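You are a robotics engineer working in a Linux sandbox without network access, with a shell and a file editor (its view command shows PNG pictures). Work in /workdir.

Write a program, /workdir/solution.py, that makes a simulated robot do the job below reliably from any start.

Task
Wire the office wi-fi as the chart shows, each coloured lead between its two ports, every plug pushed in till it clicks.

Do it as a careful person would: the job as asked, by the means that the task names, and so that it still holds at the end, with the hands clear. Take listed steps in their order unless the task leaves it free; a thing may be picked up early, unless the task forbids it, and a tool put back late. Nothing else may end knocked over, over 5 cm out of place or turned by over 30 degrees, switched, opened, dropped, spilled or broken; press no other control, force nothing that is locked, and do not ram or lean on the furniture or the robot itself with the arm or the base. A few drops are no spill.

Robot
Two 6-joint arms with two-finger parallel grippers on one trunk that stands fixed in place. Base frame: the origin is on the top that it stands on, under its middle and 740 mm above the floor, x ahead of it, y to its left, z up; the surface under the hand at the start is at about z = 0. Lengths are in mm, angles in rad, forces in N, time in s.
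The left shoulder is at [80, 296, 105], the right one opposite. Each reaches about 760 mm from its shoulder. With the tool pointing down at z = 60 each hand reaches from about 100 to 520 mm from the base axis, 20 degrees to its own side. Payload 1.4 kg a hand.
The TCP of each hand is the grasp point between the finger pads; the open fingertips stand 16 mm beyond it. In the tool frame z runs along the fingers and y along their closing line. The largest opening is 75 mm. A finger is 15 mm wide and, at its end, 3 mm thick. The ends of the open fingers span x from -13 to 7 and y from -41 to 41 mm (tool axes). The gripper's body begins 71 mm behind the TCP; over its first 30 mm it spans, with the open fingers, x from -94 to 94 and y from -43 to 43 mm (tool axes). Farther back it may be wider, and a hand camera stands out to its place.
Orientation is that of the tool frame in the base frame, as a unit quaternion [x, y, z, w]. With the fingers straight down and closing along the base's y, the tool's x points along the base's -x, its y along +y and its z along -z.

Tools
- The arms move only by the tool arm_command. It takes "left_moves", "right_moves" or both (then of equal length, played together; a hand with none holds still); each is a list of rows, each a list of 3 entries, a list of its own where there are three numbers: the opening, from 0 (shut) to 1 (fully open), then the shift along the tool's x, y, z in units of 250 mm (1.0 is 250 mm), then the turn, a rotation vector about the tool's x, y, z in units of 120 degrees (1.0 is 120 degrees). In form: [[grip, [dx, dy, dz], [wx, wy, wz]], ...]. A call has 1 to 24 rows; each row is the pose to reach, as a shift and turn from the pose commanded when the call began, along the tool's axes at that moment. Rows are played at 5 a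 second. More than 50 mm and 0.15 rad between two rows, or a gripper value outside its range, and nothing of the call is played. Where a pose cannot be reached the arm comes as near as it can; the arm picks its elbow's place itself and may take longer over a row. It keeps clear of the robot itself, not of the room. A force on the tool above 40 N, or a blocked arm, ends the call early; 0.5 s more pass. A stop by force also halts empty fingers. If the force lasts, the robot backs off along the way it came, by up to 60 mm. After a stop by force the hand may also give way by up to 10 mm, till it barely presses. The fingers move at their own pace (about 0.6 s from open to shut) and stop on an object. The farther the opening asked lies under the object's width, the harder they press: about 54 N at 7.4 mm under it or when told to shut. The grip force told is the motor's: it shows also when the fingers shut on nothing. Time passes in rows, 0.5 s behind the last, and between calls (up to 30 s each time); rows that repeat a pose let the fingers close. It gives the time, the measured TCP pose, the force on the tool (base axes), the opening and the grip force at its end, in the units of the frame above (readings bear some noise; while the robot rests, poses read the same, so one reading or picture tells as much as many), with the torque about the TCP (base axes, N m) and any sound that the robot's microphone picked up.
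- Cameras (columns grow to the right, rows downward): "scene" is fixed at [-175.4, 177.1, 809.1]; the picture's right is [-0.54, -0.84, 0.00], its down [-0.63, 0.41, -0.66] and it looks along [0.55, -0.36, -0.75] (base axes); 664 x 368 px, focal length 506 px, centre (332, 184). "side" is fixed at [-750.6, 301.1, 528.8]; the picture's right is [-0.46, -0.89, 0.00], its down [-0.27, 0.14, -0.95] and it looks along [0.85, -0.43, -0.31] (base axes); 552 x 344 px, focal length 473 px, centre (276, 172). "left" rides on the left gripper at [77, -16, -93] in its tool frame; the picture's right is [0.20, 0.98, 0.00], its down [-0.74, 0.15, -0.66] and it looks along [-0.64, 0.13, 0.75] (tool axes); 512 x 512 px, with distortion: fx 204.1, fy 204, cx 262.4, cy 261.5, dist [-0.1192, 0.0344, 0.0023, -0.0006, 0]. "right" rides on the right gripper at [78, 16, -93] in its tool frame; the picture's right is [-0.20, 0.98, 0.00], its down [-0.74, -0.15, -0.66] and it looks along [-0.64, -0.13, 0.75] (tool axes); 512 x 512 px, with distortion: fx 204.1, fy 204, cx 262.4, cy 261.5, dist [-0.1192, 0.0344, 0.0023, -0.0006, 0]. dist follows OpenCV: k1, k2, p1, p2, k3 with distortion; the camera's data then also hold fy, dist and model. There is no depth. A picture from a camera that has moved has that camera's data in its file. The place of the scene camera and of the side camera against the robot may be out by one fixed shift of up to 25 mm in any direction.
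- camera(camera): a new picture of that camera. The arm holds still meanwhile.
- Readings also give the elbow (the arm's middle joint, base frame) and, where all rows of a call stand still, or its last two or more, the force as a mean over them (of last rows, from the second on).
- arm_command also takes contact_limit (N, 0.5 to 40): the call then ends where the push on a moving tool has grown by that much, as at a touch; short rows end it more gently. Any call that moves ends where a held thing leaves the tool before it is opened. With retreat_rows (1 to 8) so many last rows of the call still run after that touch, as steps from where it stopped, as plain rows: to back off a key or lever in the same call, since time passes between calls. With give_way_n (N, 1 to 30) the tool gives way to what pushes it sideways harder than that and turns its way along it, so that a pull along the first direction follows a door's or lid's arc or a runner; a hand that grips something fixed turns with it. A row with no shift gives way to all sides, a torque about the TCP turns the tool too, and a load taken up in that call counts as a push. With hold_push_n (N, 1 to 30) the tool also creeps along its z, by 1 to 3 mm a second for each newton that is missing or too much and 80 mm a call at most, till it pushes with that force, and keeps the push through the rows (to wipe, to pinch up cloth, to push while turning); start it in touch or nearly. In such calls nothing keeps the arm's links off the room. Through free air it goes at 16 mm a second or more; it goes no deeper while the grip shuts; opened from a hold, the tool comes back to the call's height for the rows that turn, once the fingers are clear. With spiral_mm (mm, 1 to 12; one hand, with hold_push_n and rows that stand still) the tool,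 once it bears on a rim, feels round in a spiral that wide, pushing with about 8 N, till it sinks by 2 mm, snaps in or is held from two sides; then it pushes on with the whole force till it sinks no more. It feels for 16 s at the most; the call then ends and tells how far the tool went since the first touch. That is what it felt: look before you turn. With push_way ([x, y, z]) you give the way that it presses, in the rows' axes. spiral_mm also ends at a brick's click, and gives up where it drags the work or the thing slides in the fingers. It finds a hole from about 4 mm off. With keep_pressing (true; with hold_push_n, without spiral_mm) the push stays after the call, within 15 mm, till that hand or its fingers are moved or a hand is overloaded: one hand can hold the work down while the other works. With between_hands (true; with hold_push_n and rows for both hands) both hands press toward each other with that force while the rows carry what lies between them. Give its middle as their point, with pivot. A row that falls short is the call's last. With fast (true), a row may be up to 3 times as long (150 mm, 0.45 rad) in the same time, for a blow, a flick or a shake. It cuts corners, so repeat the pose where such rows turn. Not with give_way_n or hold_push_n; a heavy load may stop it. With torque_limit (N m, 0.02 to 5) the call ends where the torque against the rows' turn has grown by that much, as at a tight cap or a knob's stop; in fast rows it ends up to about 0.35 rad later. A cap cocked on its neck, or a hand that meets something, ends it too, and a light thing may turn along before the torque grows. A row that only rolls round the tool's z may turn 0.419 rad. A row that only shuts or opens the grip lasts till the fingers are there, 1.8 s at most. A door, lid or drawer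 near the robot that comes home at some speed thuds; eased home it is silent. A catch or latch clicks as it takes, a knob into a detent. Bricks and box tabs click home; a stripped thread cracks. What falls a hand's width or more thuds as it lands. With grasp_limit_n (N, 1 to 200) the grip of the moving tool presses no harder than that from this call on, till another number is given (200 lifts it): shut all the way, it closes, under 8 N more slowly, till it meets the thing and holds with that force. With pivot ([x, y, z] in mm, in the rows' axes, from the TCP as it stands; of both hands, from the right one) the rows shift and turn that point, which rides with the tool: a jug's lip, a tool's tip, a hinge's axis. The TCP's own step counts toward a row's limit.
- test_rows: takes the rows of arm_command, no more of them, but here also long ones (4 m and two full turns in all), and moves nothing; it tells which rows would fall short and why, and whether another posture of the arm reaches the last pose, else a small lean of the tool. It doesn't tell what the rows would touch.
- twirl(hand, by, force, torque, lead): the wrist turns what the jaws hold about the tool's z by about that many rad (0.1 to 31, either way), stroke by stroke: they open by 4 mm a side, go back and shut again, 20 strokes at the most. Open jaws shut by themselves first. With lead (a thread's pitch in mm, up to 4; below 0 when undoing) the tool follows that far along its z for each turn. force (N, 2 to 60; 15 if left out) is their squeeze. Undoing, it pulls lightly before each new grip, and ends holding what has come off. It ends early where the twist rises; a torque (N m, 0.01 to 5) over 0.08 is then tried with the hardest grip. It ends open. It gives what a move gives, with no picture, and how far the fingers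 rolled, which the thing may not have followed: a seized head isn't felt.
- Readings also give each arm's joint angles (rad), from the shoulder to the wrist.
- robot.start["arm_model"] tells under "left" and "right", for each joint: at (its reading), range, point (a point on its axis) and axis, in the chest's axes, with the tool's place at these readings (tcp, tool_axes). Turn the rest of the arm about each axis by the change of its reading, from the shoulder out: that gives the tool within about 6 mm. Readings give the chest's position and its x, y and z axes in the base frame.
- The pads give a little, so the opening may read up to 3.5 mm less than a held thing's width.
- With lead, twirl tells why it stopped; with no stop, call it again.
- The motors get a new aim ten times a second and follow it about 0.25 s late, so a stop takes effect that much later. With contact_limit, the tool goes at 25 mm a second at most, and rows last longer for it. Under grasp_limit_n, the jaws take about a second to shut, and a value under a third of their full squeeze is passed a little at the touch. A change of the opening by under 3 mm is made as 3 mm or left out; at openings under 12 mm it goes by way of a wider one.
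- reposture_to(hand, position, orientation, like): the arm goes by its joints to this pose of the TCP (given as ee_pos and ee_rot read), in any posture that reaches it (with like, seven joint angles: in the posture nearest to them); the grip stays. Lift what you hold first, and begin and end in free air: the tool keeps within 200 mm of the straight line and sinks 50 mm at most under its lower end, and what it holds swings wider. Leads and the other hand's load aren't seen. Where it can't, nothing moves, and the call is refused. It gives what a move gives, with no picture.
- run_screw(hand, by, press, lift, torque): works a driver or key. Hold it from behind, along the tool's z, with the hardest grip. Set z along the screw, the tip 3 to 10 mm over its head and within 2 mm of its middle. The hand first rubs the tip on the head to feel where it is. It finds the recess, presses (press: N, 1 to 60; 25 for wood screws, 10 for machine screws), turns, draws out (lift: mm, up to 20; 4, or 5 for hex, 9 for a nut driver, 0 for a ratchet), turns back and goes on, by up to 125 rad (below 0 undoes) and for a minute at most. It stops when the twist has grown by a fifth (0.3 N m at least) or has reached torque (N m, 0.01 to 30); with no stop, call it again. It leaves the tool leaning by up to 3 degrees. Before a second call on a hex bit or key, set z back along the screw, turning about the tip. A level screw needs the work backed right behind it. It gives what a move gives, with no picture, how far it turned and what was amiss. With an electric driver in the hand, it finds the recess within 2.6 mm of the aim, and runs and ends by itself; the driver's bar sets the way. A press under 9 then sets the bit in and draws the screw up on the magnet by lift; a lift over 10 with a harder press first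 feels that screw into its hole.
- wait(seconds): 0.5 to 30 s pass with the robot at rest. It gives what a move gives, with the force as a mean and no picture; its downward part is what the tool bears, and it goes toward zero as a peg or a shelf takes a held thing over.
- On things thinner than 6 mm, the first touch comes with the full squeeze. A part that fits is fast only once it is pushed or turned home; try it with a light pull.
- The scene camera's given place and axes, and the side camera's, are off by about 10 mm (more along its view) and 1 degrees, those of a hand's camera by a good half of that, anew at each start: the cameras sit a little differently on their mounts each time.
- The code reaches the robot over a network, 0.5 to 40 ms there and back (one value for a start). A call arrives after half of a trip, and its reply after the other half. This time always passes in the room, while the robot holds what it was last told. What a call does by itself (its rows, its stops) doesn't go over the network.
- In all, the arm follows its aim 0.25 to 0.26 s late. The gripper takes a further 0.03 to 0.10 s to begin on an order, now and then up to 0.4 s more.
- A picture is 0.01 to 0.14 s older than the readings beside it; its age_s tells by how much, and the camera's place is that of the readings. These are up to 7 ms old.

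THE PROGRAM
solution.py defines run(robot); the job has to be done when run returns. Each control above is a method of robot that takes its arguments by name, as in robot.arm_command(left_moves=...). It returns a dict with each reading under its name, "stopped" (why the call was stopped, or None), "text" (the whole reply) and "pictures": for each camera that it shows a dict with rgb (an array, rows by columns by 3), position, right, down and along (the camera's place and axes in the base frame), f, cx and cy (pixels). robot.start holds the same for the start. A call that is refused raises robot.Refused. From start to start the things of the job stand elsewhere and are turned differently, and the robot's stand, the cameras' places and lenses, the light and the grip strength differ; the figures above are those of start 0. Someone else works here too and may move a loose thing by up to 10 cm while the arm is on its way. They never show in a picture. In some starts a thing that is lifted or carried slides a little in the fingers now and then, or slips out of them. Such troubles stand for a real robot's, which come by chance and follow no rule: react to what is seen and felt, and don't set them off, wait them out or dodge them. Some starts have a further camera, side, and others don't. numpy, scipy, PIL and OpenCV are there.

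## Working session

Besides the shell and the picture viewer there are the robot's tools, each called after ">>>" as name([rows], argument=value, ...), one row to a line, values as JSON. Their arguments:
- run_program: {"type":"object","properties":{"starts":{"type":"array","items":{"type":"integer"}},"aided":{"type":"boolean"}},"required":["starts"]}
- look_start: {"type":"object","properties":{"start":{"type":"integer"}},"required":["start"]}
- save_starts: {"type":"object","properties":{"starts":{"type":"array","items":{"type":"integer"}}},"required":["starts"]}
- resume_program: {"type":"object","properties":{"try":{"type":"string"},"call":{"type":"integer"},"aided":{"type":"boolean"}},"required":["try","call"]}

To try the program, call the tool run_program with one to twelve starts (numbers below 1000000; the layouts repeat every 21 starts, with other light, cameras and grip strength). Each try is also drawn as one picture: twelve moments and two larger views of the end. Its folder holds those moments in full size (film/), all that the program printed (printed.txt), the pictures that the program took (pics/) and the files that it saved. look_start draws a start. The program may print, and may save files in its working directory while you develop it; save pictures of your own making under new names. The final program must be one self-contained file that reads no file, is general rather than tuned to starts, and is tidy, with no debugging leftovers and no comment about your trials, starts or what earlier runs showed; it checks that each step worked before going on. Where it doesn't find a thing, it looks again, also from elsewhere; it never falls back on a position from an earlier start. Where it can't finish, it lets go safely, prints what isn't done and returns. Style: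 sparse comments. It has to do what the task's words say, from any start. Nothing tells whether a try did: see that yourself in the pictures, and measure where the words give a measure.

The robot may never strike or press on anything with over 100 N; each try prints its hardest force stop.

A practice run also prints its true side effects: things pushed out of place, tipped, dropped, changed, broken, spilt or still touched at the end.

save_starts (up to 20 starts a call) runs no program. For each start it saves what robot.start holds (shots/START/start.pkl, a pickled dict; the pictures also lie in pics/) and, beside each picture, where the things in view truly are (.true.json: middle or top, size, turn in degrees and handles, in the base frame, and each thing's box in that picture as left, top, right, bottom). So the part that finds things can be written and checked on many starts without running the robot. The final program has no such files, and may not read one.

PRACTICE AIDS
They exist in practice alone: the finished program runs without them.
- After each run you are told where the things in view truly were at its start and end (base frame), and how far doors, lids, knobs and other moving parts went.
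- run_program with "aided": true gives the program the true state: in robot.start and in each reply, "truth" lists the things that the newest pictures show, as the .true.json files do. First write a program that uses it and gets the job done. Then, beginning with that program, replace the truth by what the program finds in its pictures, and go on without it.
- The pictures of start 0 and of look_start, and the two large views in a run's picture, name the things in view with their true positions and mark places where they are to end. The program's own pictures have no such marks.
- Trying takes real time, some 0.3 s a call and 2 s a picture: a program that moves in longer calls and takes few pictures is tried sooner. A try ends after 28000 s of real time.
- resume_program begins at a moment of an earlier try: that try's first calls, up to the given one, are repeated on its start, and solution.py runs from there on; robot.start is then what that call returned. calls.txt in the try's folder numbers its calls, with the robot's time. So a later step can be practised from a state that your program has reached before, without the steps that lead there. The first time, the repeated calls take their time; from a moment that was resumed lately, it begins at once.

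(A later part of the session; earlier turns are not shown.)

View /workdir/view/a.png

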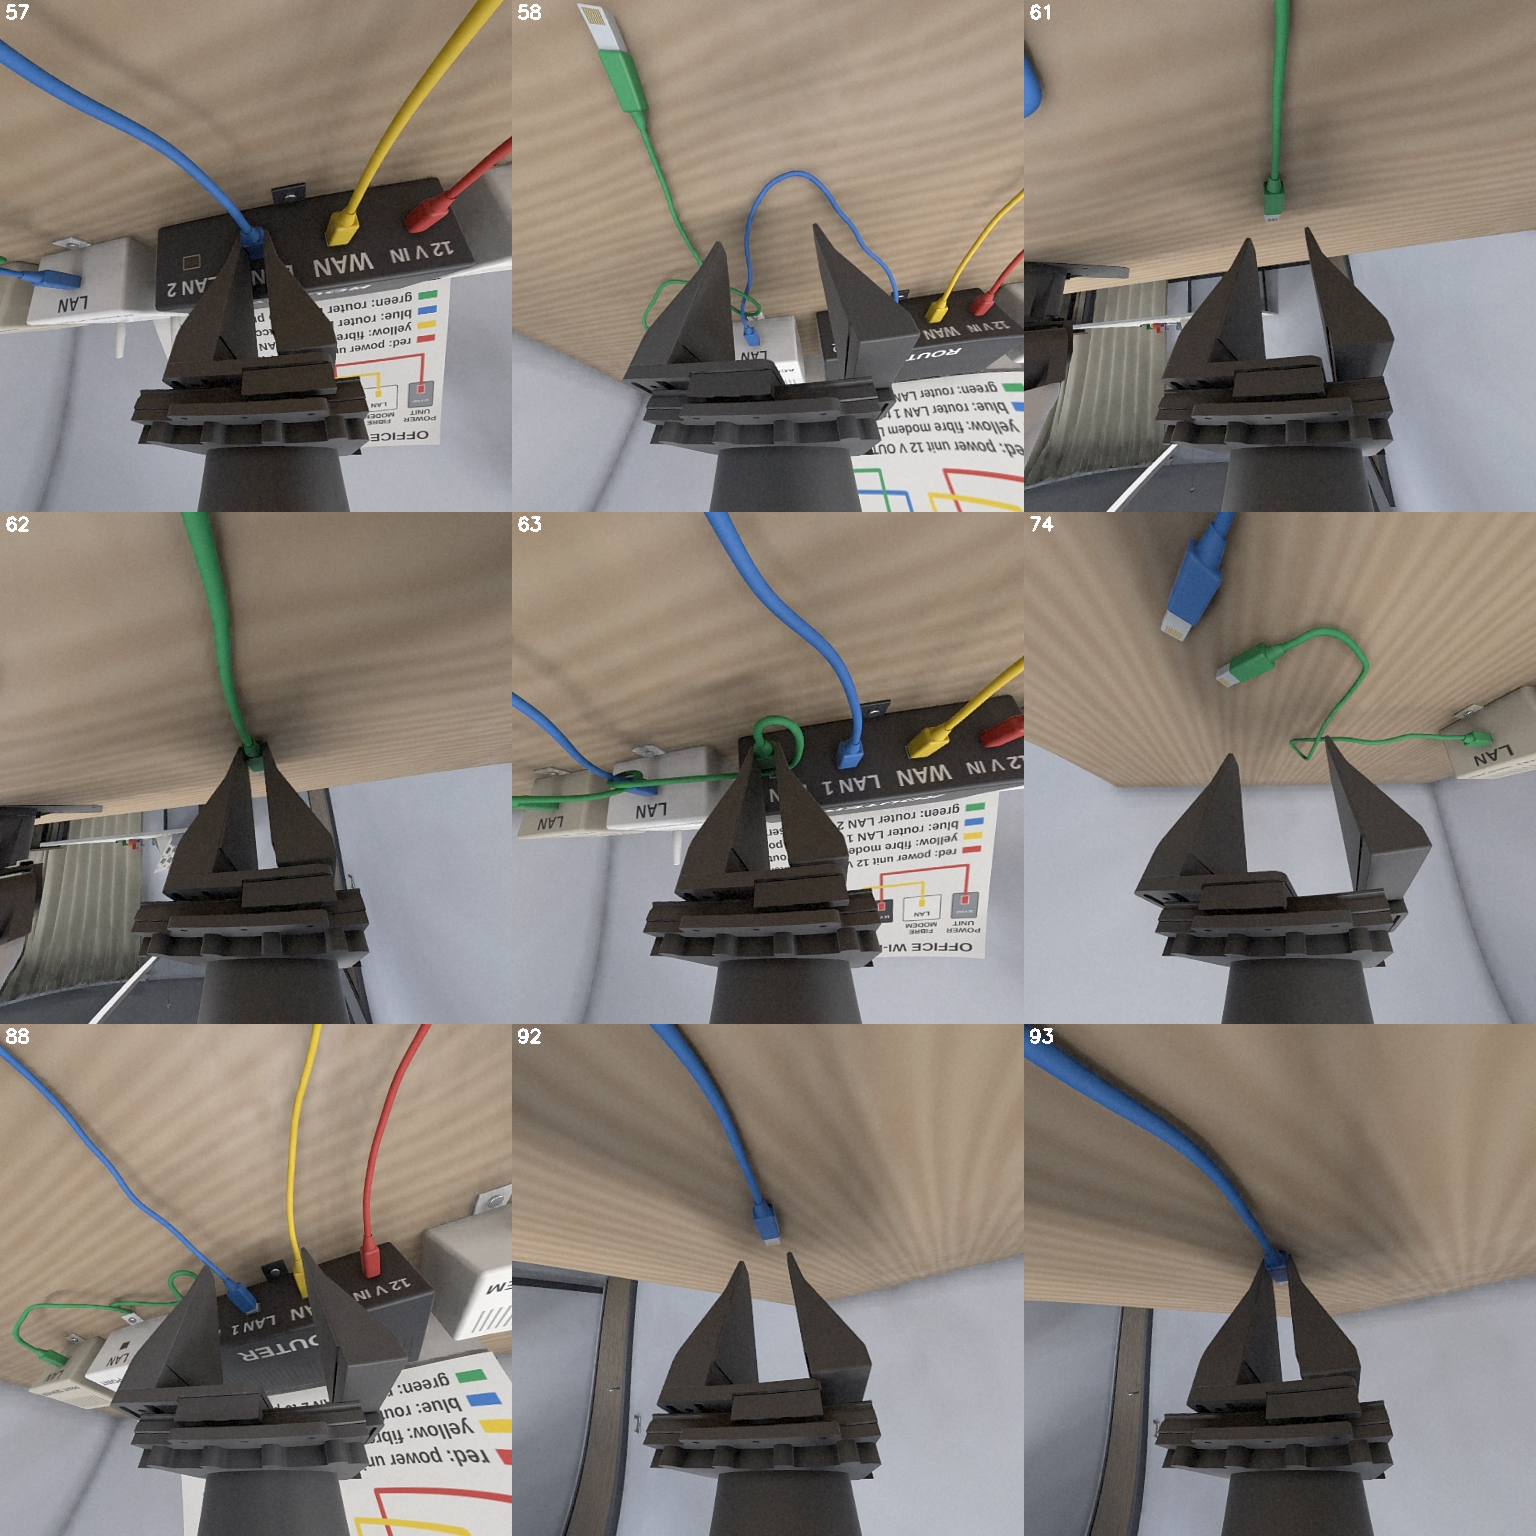

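```bash
cd /workdir; wc -l src/*.py; cat src/h_job.py
```

```text
   134 src/a_geom.py
   124 src/b_cam.py
   160 src/c_row.py
   161 src/d_calib.py
   403 src/e_plug.py
   321 src/f_arm.py
   158 src/g_grip.py
   519 src/h_job.py
    17 src/y_probe.py
    42 src/z_dev.py
  2039 total


# ---------------------------------------------------------------- plugging in

# Where the tip feels for the socket in turn: sideways and upward from where it is thought to be.
SEARCH = [(0, 0), (0, 0), (0, -2), (0, 2), (-1.8, 0), (1.8, 0), (0, 4), (0, -4), (-3.2, 0), (3.2, 0)]
# The pushes that follow one another till the plug clicks: force, and its swing sideways and nose down in degrees.
PUSHES = [(24, (0, 0)), (26, (0, 3.5)), (26, (0, -3.5)), (27, (3, 0)), (27, (-3, 0)), (28, (0, 7)), (28, (0, -7))]


def circles(n, r0, r1):
    a = np.arange(n) * np.pi / 3
    return np.linspace(r0, r1, n)[:, None] * np.c_[np.cos(a), np.sin(a)]


class Insertion:
    """Brings a held plug home in a port. Depths count from the box's face to the plug's tip."""

    def __init__(self, hand, colour, S, G):
        self.hand, self.arm, self.S, self.G, self.tip = hand, hand.arm, S, G, SHAPES[colour].tip
        # As the arm pushes, the tip creeps down and, on the far side, outward.
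        self.mouth = apply(S, (HALF_BODY, 0, 0)) + [-1.1 * (S[0, 3] > 0), 0, 0.6]
        self.home, self.trim = self.tip - HALF_BODY, np.zeros(3)
        self.arm.clicked = False

    def tool(self, depth, offset=(0, 0), swing=(0, 0)):
        tip = heading(self.mouth + [offset[0], depth, offset[1]], swing[0], 0, -swing[1])
        return tip @ frame(self.S[:3, :3]) @ shift(-self.tip, 0, 0) @ self.G

    def command(self, depth, force, offset=(0, 0), swing=(0, 0)):
        point = self.mouth + [0, depth, 0]
        return shift(*self.trim) @ self.hand.pushing(self.tool(depth, offset, swing), point, np.array([0, force, 0.0]))

    @property
    def depth(self):
        return apply(self.hand.pose @ inv(self.G), (self.tip, 0, 0))[1]

    def play(self, commands, step):
        self.arm.play(self.arm.rows(commands, step))
        note('      tip', apply(self.hand.pose @ inv(self.G), (self.tip, 0, 0)) - self.mouth, 'ang', Rotation.from_matrix((inv(self.S) @ self.hand.pose @ inv(self.G))[:3, :3]).as_euler('ZYX', degrees=True), 'trim', self.trim)  #D
        if self.arm.width < 8:
            raise Setback('the plug slipped out')

    def stand_off(self):
        """Stops just before the socket; shrinking circles centre the joints in their friction, and the sag is trimmed out."""
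        for _ in range(2):
            self.play([self.command(-6, 0, c) for c in circles(13, 3, 0)], 10)
            sag = self.arm.aim[:3, 3] - self.arm.pose[:3, 3]
            if norm(sag) > 6:
                return
            change, self.trim = norm(sag - self.trim), sag
            if change < 2.5:
                return

    def feel(self, offset):
        """Circles on the face with a light push, then pushes on; true if the tip went in."""
        path = [self.command(0, 1.5, offset + c) for c in circles(15, 2.8, 0.5)]
        path += [self.command(depth, force, offset) for depth, force in ((2, 2.5), (4, 4), (6, 7), (7, 10), (7, 10), (7, 5), (7, 0.5), (7, 0.3))]
        self.play(path, 45)
        return self.depth > 2.4

    def press(self):
        """Firm pushes till the plug clicks; they end early if its tip turns out not to be in the socket."""
        for k, (force, swing) in enumerate(PUSHES):
            if self.arm.clicked or self.depth < (2.4 if k < 2 else 4):
                break
            forces = np.r_[np.linspace(2, force, 6), force, np.linspace(force, 0.5, 6)[1:], 0.3]
            depth = min(self.home - 2, self.depth + 4)
            self.play([self.command(depth, f, swing=swing) for f in forces], 48)
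            note('  pressed', force, swing)  #D
        return self.arm.clicked

    def back_out(self):
        """Draws the plug out; false if it holds."""
        for force in (2, 6, 11):
            depth = self.depth
            pull = [self.command(depth - 2, -force, swing=c) for c in circles(7, 2, 0)] if depth > 2 else []
            self.play(pull + [self.command(min(depth, 2) - 10, 0)] * 2, 30)
            if self.depth < 0:
                return True
        return False


# ---------------------------------------------------------------- the job

SWEEP = [np.array([x, y]) for x in (-260, -120, 20, 160, 300) for y in (-70, -210)]
# The steps: a lead, and how many of its plugs are left loose. Red goes first unless yellow lies across it.
RED_FIRST, YELLOW_FIRST = [('red', 1), ('yellow', 1), ('yellow', 0)], [('yellow', 1), ('yellow', 0), ('red', 1)]
LATER_STEPS = [('red', 0), ('green', 1), ('blue', 1), ('blue', 0), ('green', 0)]
# A twisted cord keeps its plug rolled on the desk; the fingers then try these tilts.
ROLLS = (28, -28, 48, -48)
ROUNDS, TRIES = 3, 8
# A plug that is home stands out by no more than this; one that has clicked is doubted only beyond the wider gap.
HOME_GAP, WIDEST_GAP = 2, 4


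class Pick:
    """A loose plug at P, with its grip and its port; G is the tool's pose in the plug's frame once it is held."""

    def __init__(self, colour, port, P, grip, surround):
        self.colour, self.port, self.P, self.grip, self.surround, self.G = colour, port, P, grip, surround, None
        self.cornerwise = False

    @property
    def crowded(self):
        return self.grip.on_cord or self.surround.crowding(apply(lying(self.P), self.grip.footprint())) > 0.3


class Job:
    def __init__(self, arm, calibration):
        self.arm, self.hand = arm, Hand(arm, calibration)
        self.fixed_blocks = list(self.hand.blocks)
        self.seated, self.fresh, self.held, self.surplus = {}, list(calibration.views), None, False
        self.seats = {port: seat(port) for port in PORTS}
        self.spots = {colour: [] for colour in CHART}
        self.failures, self.lays = {colour: [] for colour in CHART}, dict.fromkeys(CHART, 0)
        self.random = np.random.default_rng(0)
        for colour in CHART:
            for _, P in sorted((found for view in self.fresh for found in find_plugs(view, colour)), key=first):
                if all(norm(P[:2, 3] - spot) > 15 for spot in self.spots[colour]):
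                    self.spots[colour].append(P[:2, 3])
        note('spots', self.spots)  #D
        self.order = (YELLOW_FIRST if lies_across(self.fresh, 'yellow', 'red') else RED_FIRST) + LATER_STEPS
        self.things_moved()

    def things_moved(self):
        for view in self.fresh:
            view.forget()
        self.fresh = []

    def set_seated(self, port, colour):
        self.seated.pop(port, None)
        if colour is not None:
            self.seated[port] = colour
        xs = [PORTS[name][0] for name in self.seated]
        self.hand.blocks = self.fixed_blocks + [(x - 9, -42, 0, x + 9, 0, PORT_Z + 8) for x in xs]

    def open_ports(self, colour):
        return [port for port in CHART[colour] if port not in self.seated]

    def hold(self, pick, G=None):
        self.held, self.hand.load = pick, np.zeros((0, 3))
        if pick is not None:
            pick.G = G
            ends = np.linspace(BOOT_END, SHAPES[pick.colour].tip, 6)
            self.hand.load = apply(inv(G), np.vstack([cuboid(a, b, 6, 5) for a, b in ends.reshape(-1, 2)]))

    def look(self):
        plugs = [(colour, self.seats[port]) for port, colour in self.seated.items()]
        if self.held:
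            plugs.append((self.held.colour, self.hand.pose @ inv(self.held.G)))
        view = self.hand.look([body for colour, P in plugs for body in outline_bodies(colour, P)])
        keep(view, self)  #D
        self.fresh.append(view)
        if len(self.fresh) > 4:
            self.fresh.pop(0).forget()
        return view

    def look_at(self, spot, earlier=None):
        for T in islice(viewpoints(self.hand, spot, earlier), 0, 24, 8):
            try:
                self.hand.travel(T, VIEWING_OPENING)
                return self.look()
            except Setback as setback:  #D
                note('  viewpoint:', setback)  #D
            except Setback:
                continue
        return None

    def locate(self, colour):
        """The lead's loose plugs, and the pictures from close above that show them."""
        def meeting(spots):
            return np.mean([spot for spot in spots[:2] if norm(spot - spots[0]) < 90], 0)

        known, middle = self.spots[colour], np.array([np.mean([PORTS[port][0] for port in CHART[colour]]), -100])
        queue = [meeting(known)] + [spot for spot in known[1:] if norm(spot - known[0]) >= 90] if known else []
        for spot in queue + sorted(SWEEP, key=lambda spot: norm(spot - middle)):
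            views = [self.look_at(spot)]
            sightings = [P for _, P in find_plugs(views[0], colour)] if views[0] else []
            note('  found', colour, 'near', spot, [np.r_[P[:3, 3], yaw_of(P)] for P in sightings])  #D
            if not sightings:
                continue
            there = meeting([P[:2, 3] for P in sightings])
            for _ in range(1 if norm(there - spot) < 45 else 2):
                view = self.look_at(there, views[-1])
                if view:
                    views.append(view)
                    sightings = [P for _, P in find_plugs(view, colour)] + sightings
            plugs = confirm_plugs(views[-2:], colour, sightings)
            if plugs:
                self.spots[colour] = [P[:2, 3] for P in plugs] + [s for s in known if norm(s - there) > 120][:1]
                return plugs, views[-2:]
        raise Setback('no loose plug found')

    def choose(self, colour):
        """Which plug to take, and how. The far port comes first; plugs that lie side by side keep their sides."""
        (plugs, views), ports = self.locate(colour), self.open_ports(colour)
        self.surplus = len(plugs) > len(ports)
        if len(plugs) == len(ports) == 2:
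            leftward = plugs[0][:2, 1] + plugs[1][:2, 1]
            plugs.sort(key=lambda P: (P[:2, 3] @ leftward) * np.sign(PORTS[ports[0]][0]))
        leans, failures, picks = port_leans(self.hand, ports[0]), self.failures[colour], []
        for k, P in enumerate(plugs):
            tried = [pick.grip for pick in failures if norm(pick.P[:2, 3] - P[:2, 3]) < 15]

            def penalty(grip, tried=tried):
                alike = sum((abs(other.station - grip.station) < 10) + (other.bearing == grip.bearing) for other in tried)
                return 0.25 * alike + 0.03 * min(len(failures), 4) * self.random.random()

            cord = follow_cord(views, colour, P)
            surround = Surround(views, colour, P)
            cost, grip = choose_grip(self.hand, surround, P, grip_options(leans, cord), penalty)
            note('  option', P[:3, 3], round(yaw_of(P)), ports[0], round(float(cost), 2), 'cord', len(cord), grip and (grip.direct, grip.bearing, round(grip.opening), grip.aside))  #D
            picks.append((cost + 0.2 * k, Pick(colour, ports[0], P, grip, surround)))
        pick = min(picks, key=first)[1]
        if pick.grip is None:
            raise Setback('the plug lies out of reach')
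        return pick

    def look_again(self, pick):
        """Checks and refines the plug's place from just over it."""
        grip, view = pick.grip, self.look()
        if grip.on_cord:
            pick.P = lying(pick.P)
            strip = apply(pick.P @ grip.place, [[(x, y, 0) for x in range(-6, 7, 3)] for y in range(-6, 7)])
            if np.nan_to_num(view.values(tint(view, pick.colour), strip), nan=0.5).mean(1).max() < 0.4:
                raise Setback('the cord is not where it was seen')
            return
        seen, doubts = refit(self.fresh[-3:], pick.colour, pick.P)
        yaw, pitch, _ = Rotation.from_matrix(seen[:3, :3]).as_euler('ZYX', degrees=True)
        note('  refit', seen[:3, 3], Rotation.from_matrix(seen[:3, :3]).as_euler('ZYX', degrees=True), 'doubt', doubts)  #D
        if doubts[-1] > 0.36 or norm(seen[:2, 3] - pick.P[:2, 3]) > 9:
            raise Setback('the plug is not where it was seen')
        flat = abs(pitch) < 4 and seen[2, 3] < LYING_Z + 1.5
        pick.P = lying(seen) if flat else heading(seen[:3, 3], yaw, np.clip(pitch, -12, 12))

    def shut_on(self, pick, T):
        """Lowers the fingers to T and shuts them; by how much they stay wider than on the plug alone."""
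        if self.hand.reach(T, shift(0, 0, 18) @ T) > 7:
            raise Setback('the fingers met something on their way down')
        self.hand.grip(0)
        note('  gripped', numbers_of(pick.grip.held(pick.P, self.hand.pose)), 'asked', numbers_of(pick.grip.pose), 'width', self.arm.width)  #D
        if self.arm.width < 1.0:
            raise Setback('the fingers shut on nothing')
        spare = self.arm.width + 1.2 - (3.3 if pick.grip.on_cord else 2 * SHAPES[pick.colour].half_width)
        if spare > 1.5 and pick.crowded:
            raise Setback('something else is between the fingers')
        return spare

    def take(self, pick):
        """Takes hold of the plug; true if it sits in the fingers as a port needs it."""
        hand = self.hand
        hand.travel(HOVER @ lying(pick.P) @ pick.grip.pose, pick.grip.opening, 55)
        self.look_again(pick)
        poses = [T for T in map(pick.grip.at, (pick.P, lying(pick.P))) if hand.fits(T, pick.grip.opening, 0, 0.0)]
        if not poses:
            raise Setback('no room for the hand at the plug')
        spare = self.shut_on(pick, poses[0])
        pick.cornerwise = SHAPES[pick.colour].barrel and 3.5 < spare < 5.5
        for grip in map(pick.grip.rolled, ROLLS):
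            T = grip.at(lying(pick.P))
            if not grip.direct or abs(spare) < 0.9 or pick.cornerwise:
                break
            if hand.fits(T, grip.opening, 2) and hand.fits(HOVER @ T, grip.opening, 2, 0.03):
                hand.grip(grip.opening)
                hand.move(shift(0, 0, 18) @ hand.pose)
                pick.grip = grip
                spare = self.shut_on(pick, T)
        self.hold(pick, pick.grip.held(pick.P, hand.pose))
        self.look()  #D
        square = pick.grip.direct and (abs(spare) < 0.9 or pick.cornerwise)
        if pick.crowded and not square:
            hand.grip(0, LIGHT_SQUEEZE)
        return square

    def draw_clear(self, pick):
        """Draws the plug back along its cord till nothing is over it."""
        hand, width = self.hand, self.arm.width
        for back in (0, 15, 30, 50, 75):
            T = shift(*(-back * (lying(pick.P) @ pick.grip.place)[:3, 0] + [0, 0, 4])) @ hand.pose
            if all(hand.clearance(shift(0, 0, up) @ T, width) > 0 for up in (0, 12, 24, 36, 48)) and hand.solve(T) is not None:
                if back:
                    hand.move(T)
                break
        if pick.grip.on_cord:
            hand.load = np.zeros((0, 3))

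    def lay_down(self, pick, least):
        """Lays the held plug on a free place, at least so far from where it was taken; farther if it keeps springing back."""
        hand, ports, origin, lays = self.hand, CHART[pick.colour], pick.P[:2, 3], self.lays[pick.colour] % 4
        goal = np.array([PORTS[pick.port][0], -110])
        anchors = [np.array([PORTS[port][0], -50]) for port in ports if port in self.seated]
        span = abs(PORTS[ports[0]][0] - PORTS[ports[1]][0]) + 70

        def extra(spots):
            costs = norm(spots - goal, axis=1) * (1 + lays) / 700 + np.maximum(30 + 35 * lays - norm(spots - origin, axis=1), 0) * lays / 200
            costs += 0.1 * min(len(self.failures[pick.colour]), 4) * self.random.random(len(spots))
            for other in self.spots[pick.colour]:
                costs += np.maximum(1 - norm(spots - other, axis=1) / 50, 0)
            for anchor in anchors:
                costs[norm(spots - anchor, axis=1) > max(span, norm(origin - anchor))] = np.inf
            return np.where(norm(spots - origin, axis=1) < least, np.inf, costs)

        Q = choose_spot(hand, pick.surround, pick.P, pick.G, port_leans(hand, pick.port)[0], extra)
        if Q is None:
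            raise Setback('no free place for the plug')
        hand.travel(shift(0, 0, 15) @ Q @ pick.G, floor=45)
        hand.reach(shift(0, 0, 0.5) @ Q @ pick.G)
        self.spots[pick.colour].insert(0, Q[:2, 3])
        self.lays[pick.colour] += 1
        self.let_go(HOVER @ Q @ pick.G)

    def let_go(self, away):
        self.hand.grip(self.arm.width + 11 if self.arm.opening == 0 else self.arm.opening)
        self.hold(None)
        self.things_moved()
        self.hand.move(away)
        self.arm.regain()

    def check_hold(self, insertion):
        """Takes in how the plug has slid in the fingers; false if the hand then has no room at the port."""
        pick, view = self.held, self.look()
        G = inv(held_slip(view, pick.colour, view.tool @ inv(pick.G))) @ pick.G
        poses = [insertion.S @ shift(-out, 0, 0) @ G for out in (0, 25)]
        if not (LEAST_LEAN < numbers_of(G)[4] < MOST_LEAN and all(self.hand.solve(T, 0.0) is not None for T in poses)):
            self.hold(pick, shift(0, 0, 4) @ pick.G)
            return False
        self.hold(pick, G)
        moved, insertion.G = norm(log6(inv(G) @ insertion.G) * [1, 1, 1, 30, 30, 30]), G
        if moved > 2.5:
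            insertion.stand_off()
        return True

    def plug_in(self, pick):
        S = plan_seat(self.hand, pick.port, pick.G)[1]
        if S is None:
            raise Setback('the port is out of reach')
        insertion = Insertion(self.hand, pick.colour, S, pick.G)
        self.hand.travel(insertion.tool(-22))
        self.seats[pick.port], entries = S, 0
        for k, offset in enumerate(SEARCH):
            insertion.stand_off()
            if k in (0, 2, 6) and not pick.cornerwise and not self.check_hold(insertion):
                break
            if insertion.feel(np.array(offset)):
                note('  captured', pick.colour, pick.port, 'try', k)  #D
                entries += 1
                if insertion.press() or insertion.depth >= 4 or entries == 3:
                    break
        self.finish(insertion, pick)

    def finish(self, insertion, pick):
        """Leaves a plug that has clicked, or that holds against a pull; else it is drawn out."""
        if not self.arm.clicked and insertion.back_out():
            raise Setback('the plug did not go home')
        note('  SEATED', pick.colour, pick.port, self.arm.clicked)  #D
        self.look()  #D
        self.set_seated(pick.port, pick.colour)
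        self.lays[pick.colour] = 0
        self.let_go(self.hand.eased(insertion.S @ LEAVING @ insertion.G))

    def push_home(self, colour, port, out):
        """Takes a plug that sticks halfway in its port, and presses it in."""
        hand, S = self.hand, self.seats[port]
        grip = Grip(lean=port_leans(hand, port)[0])
        T = S @ shift(-out, 0, 0) @ grip.pose
        hand.travel(hand.eased(S @ shift(-out, 0, 0) @ LEAVING @ grip.pose), grip.opening)
        hand.reach(T)
        hand.grip(0)
        self.hold(Pick(colour, port, heading((S[0, 3], -90, LYING_Z), 90), grip, None), grip.pose)
        insertion = Insertion(hand, colour, S, grip.pose)
        insertion.press()
        self.finish(insertion, self.held)

    def gaps(self, colour, port):
        """How far the plug stands out from its port, in the last picture and then in new ones."""
        spot, view = np.array([PORTS[port][0], -10]), self.fresh[-1] if self.fresh else None
        for k in range(4):
            if k:
                view = self.look_at(spot + [20, 0], view)
            if view and len(view.points) and norm(view.C[:2, 3] - spot) < (175 if k else 125) and view.C[2, 3] > 80:
                view.hidden = view.hand
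                gap = standing_out(view, colour, self.seats[port])
                if gap is not None:
                    yield gap

    def inspect(self, ports):
        """Looks whether the plugs in these ports are home, and sees to those that aren't."""
        self.arm.popped = self.surplus = False
        for port in sorted(ports, key=lambda name: PORTS[name][0]):
            colour = next(c for c in CHART if port in CHART[c])
            gaps, allowed = self.gaps(colour, port), WIDEST_GAP if port in self.seated else HOME_GAP
            gap = next(gaps, None)
            if gap is not None and gap > allowed and port in self.seated:
                gap = min(gap, next(gaps, gap))
            note('  INSPECT', port, gap, port in self.seated)  #D
            if gap is not None:
                self.set_seated(port, colour if gap <= allowed else None)
                if allowed < gap < np.inf:
                    self.attempt(self.push_home, colour, port, gap)

    def recover(self):
        """Puts down what the fingers hold, and lifts the hand."""
        hand, pick = self.hand, self.held
        if pick and self.arm.width > 1.0 and hand.pose[2, 3] > 30:
            if pick.surround:
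                try:
                    return self.lay_down(pick, 0)
                except Setback:
                    pass
            hand.travel(shift(0, 0, 1) @ lying(pick.P) @ pick.G, floor=45)
            self.spots[pick.colour].insert(0, pick.P[:2, 3])
        elif pick:
            self.spots[pick.colour].insert(0, (hand.pose @ inv(pick.G))[:2, 3])
        return self.let_go(hand.place(hand.raised(self.arm.aimed_joints(), 60)))

    def attempt(self, action, *arguments):
        """Runs an action; after a setback the hand ends empty and false is returned."""
        try:
            action(*arguments)
            return True
        except Setback as setback:
            print(f'Setback: {setback}.')
            note('SETBACK', setback)  #D
        try:
            self.recover()
        except Setback as setback:
            print(f'Setback in putting down: {setback}.')
            note('SETBACK in recovery', setback)  #D
            self.hand.grip(max(self.arm.opening, self.arm.width + 8))
            self.hold(None)
        return False

    def handle(self, pick):
        square = self.take(pick)
        self.spots[pick.colour] = [spot for spot in self.spots[pick.colour] if norm(spot - pick.P[:2, 3]) > 12]
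        self.draw_clear(pick)
        if square:
            self.plug_in(pick)
        else:
            self.lay_down(pick, 30)

    def step(self, colour):
        """Plugs in one plug of the lead, or lays one ready for that."""
        pick = self.choose(colour)
        if not self.attempt(self.handle, pick):
            self.failures[colour].append(pick)
        pick.surround = None

    def draw_off(self, colour, views, foot):
        """Pinches a cord that lies against the mast's foot, lightly enough for it to slide, and draws it away."""
        hand = self.hand
        P = way_out(views, colour, foot)
        if P is None:
            raise Setback('the cord was not found at the mast')
        surround = Surround(views, colour, P)
        pinches = [option for option in grip_options([], follow_cord(views, colour, P)) if option[1].on_cord]
        grip = choose_grip(hand, surround, P, pinches, lambda _: 0.05 * self.random.random())[1]
        if grip is None:
            raise Setback('the cord lies out of reach')
        note('  pinch', P[:3, 3], yaw_of(P), grip.bearing, (P @ grip.place)[:3, 3])  #D
        self.take(Pick(colour, None, P, grip, surround))
        self.hold(None)
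        T = shift(80, 0, 0) @ hand.pose
        hand.move(shift(0, 0, 8) @ hand.pose, shift(0, 0, 8) @ T, shift(0, 0, 2) @ T, step=8)
        self.let_go(HOVER @ T)

    def clear_mast(self):
        """No lead is to be left lying against the robot."""
        mast, radius = self.hand.base[:2, 3], POSTS[0, 2]
        for _ in range(4):
            self.hand.travel(tool_pose((*(mast + (110, 55)), 85), 165, 0), 20)
            view = self.look()
            views = [view, self.look_at(mast + (110, 20), view) or view]
            foot = find_foot(views, mast, radius)
            note('  foot', mast, foot)  #D
            colour = next((colour for colour in CHART if lies_against(views, colour, foot, radius)), None)
            if colour is None:
                return
            self.attempt(self.draw_off, colour, views, foot)
        print('A lead still lies against the mast.')

    def work(self):
        for _ in range(ROUNDS):
            for colour, left in self.order:
                for _ in range(TRIES):
                    if len(self.open_ports(colour)) <= left:
                        break
                    note('STEP', colour)  #D
                    found = self.attempt(self.step, colour)
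                    if self.arm.popped or self.surplus:
                        self.inspect(list(self.seated))
                    if not found:
                        self.inspect(self.open_ports(colour))
                        break
            if not self.open_ports('red'):
                self.attempt(self.clear_mast)
            self.inspect(PORTS)
            if len(self.seated) == len(PORTS) and not self.arm.popped:
                break

    def park(self):
        self.hand.travel(tool_pose((20, -140, 150), 70, 15), FULL_OPENING)


def run(robot):
    robot = Spy(robot)  #D
    arm = Arm(robot)
    calibration = survey(arm)
    if calibration is None:
        print('Not done: the router was not found; no lead is plugged in.')
        return
    [keep(view, None) for view in calibration.views]  #D
    job = Job(arm, calibration)
    guarded(job)  #D
    #F job.work()
    #F job.attempt(job.park)
    missing = [port for port in PORTS if port not in job.seated]
    print('Not done: no plug is home in ' + ', '.join(missing) + '.' if missing else 'All four leads are plugged in.')
```

```bash
cd /workdir/tools; python3 sm.py '019*'
```

```text
019_start64 346s | R0 OK | Y11 OK | Y17 OK | R23 OK | G29 lay | G33 OK | B39 lay | B43 OK | B49 OK | G56 OK
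019_start65 390s | R0 OK | Y11 OK | Y17 OK | R23 x x w2 lay | R28 p p OK | G35 lay | G39 OK | B45 OK | B51 OK | G58 lay | G63 OK
019_start68 401s | R0 OK | Y11 OK | Y17 OK | R24 lay | R29 OK | G35 !plug did not go home! lay | G40 OK | B46 lay | B50 t1 OK | B56 OK | G62 lay | G66 OK
019_start69 564s | R0 OK | Y11 OK | Y17 OK | R24 lay | R29 OK | G35 lay | G39 OK | B46 OK | B52 OK | G58 OFF !plug did not go home! lay POP [access point LAN inf True] | G73 OK [access point LAN inf False] | B87 OK
019_start73 390s | R0 t1 OK | Y11 OK | Y17 OK | R23 !plug did not go home! lay | R28 OK | G34 lay | G38 OFF p OK | B44 OK | B50 OK | G56 lay | G60 OK
019_start74 370s | R0 OK | Y11 OK | Y17 OK | R23 lay | R28 OK | G34 OK | B40 OK | B46 OK | G53 lay | G57 t2 OK
019_start75 489s | R0 OK | Y11 lay | Y15 OK | Y21 !plug lies out of reach! [router WAN inf False] | R25 x lay | R30 lay | R34 OK | G40 lay | G44 OK | B50 t1 OK | B56 OK | G63 lay | G67 OFF t2 OK [router WAN inf False] | Y81 !plug lies out of reach! [router WAN inf False] [router WAN inf False] | Y94 !plug lies out of reach! [router WAN inf False] OFF [router WAN inf False]
019_start76 365s | R0 OK | Y11 OK | Y17 t2 OK | R24 OK | G31 lay | G35 OK | B41 OK | B47 OK | G53 lay | G57 OK
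019_start77 796s | R0 !plug did not go home! lay | R10 p OK | Y16 !plug did not go home! lay | Y21 !plug did not go home! lay | Y26 !plug did not go home! lay | Y31 p OK | Y37 lay | Y43 OK | R49 !plug did not go home! lay | R55 !plug did not go home! lay OFF | R60 !fingers met something on the! | R66 OFF OFF !plug did not go home! lay | R76 t1 OK | G82 lay | G86 OFF OK | B92 t7 OK | B100 OK | G106 lay | G111 t1 OK [print server LAN 3 True]
019_start78 406s | R0 OK | Y11 OK | Y17 OK | R24 lay | R29 OK | G35 OK | B41 t2 OK | B48 OK | G55 w7 lay !arm was stopped on its way! | G59 w3 lay | G63 w3 lay | G69 OK
019_start79 349s | R0 t1 OK | Y11 OK | Y17 OK | R24 OK | G30 OK | B36 lay | B40 t2 OK | B47 OK | G53 OK
019_start87 497s | R0 OK | Y11 OK | Y17 OK | R23 x x lay | R31 x !plug is not where it was see! | R37 w2 lay | R41 x w2 lay | R49 w2 lay | R54 OK | G60 lay | G64 OK | B70 OK | B76 OK | G83 lay | G88 OK
```

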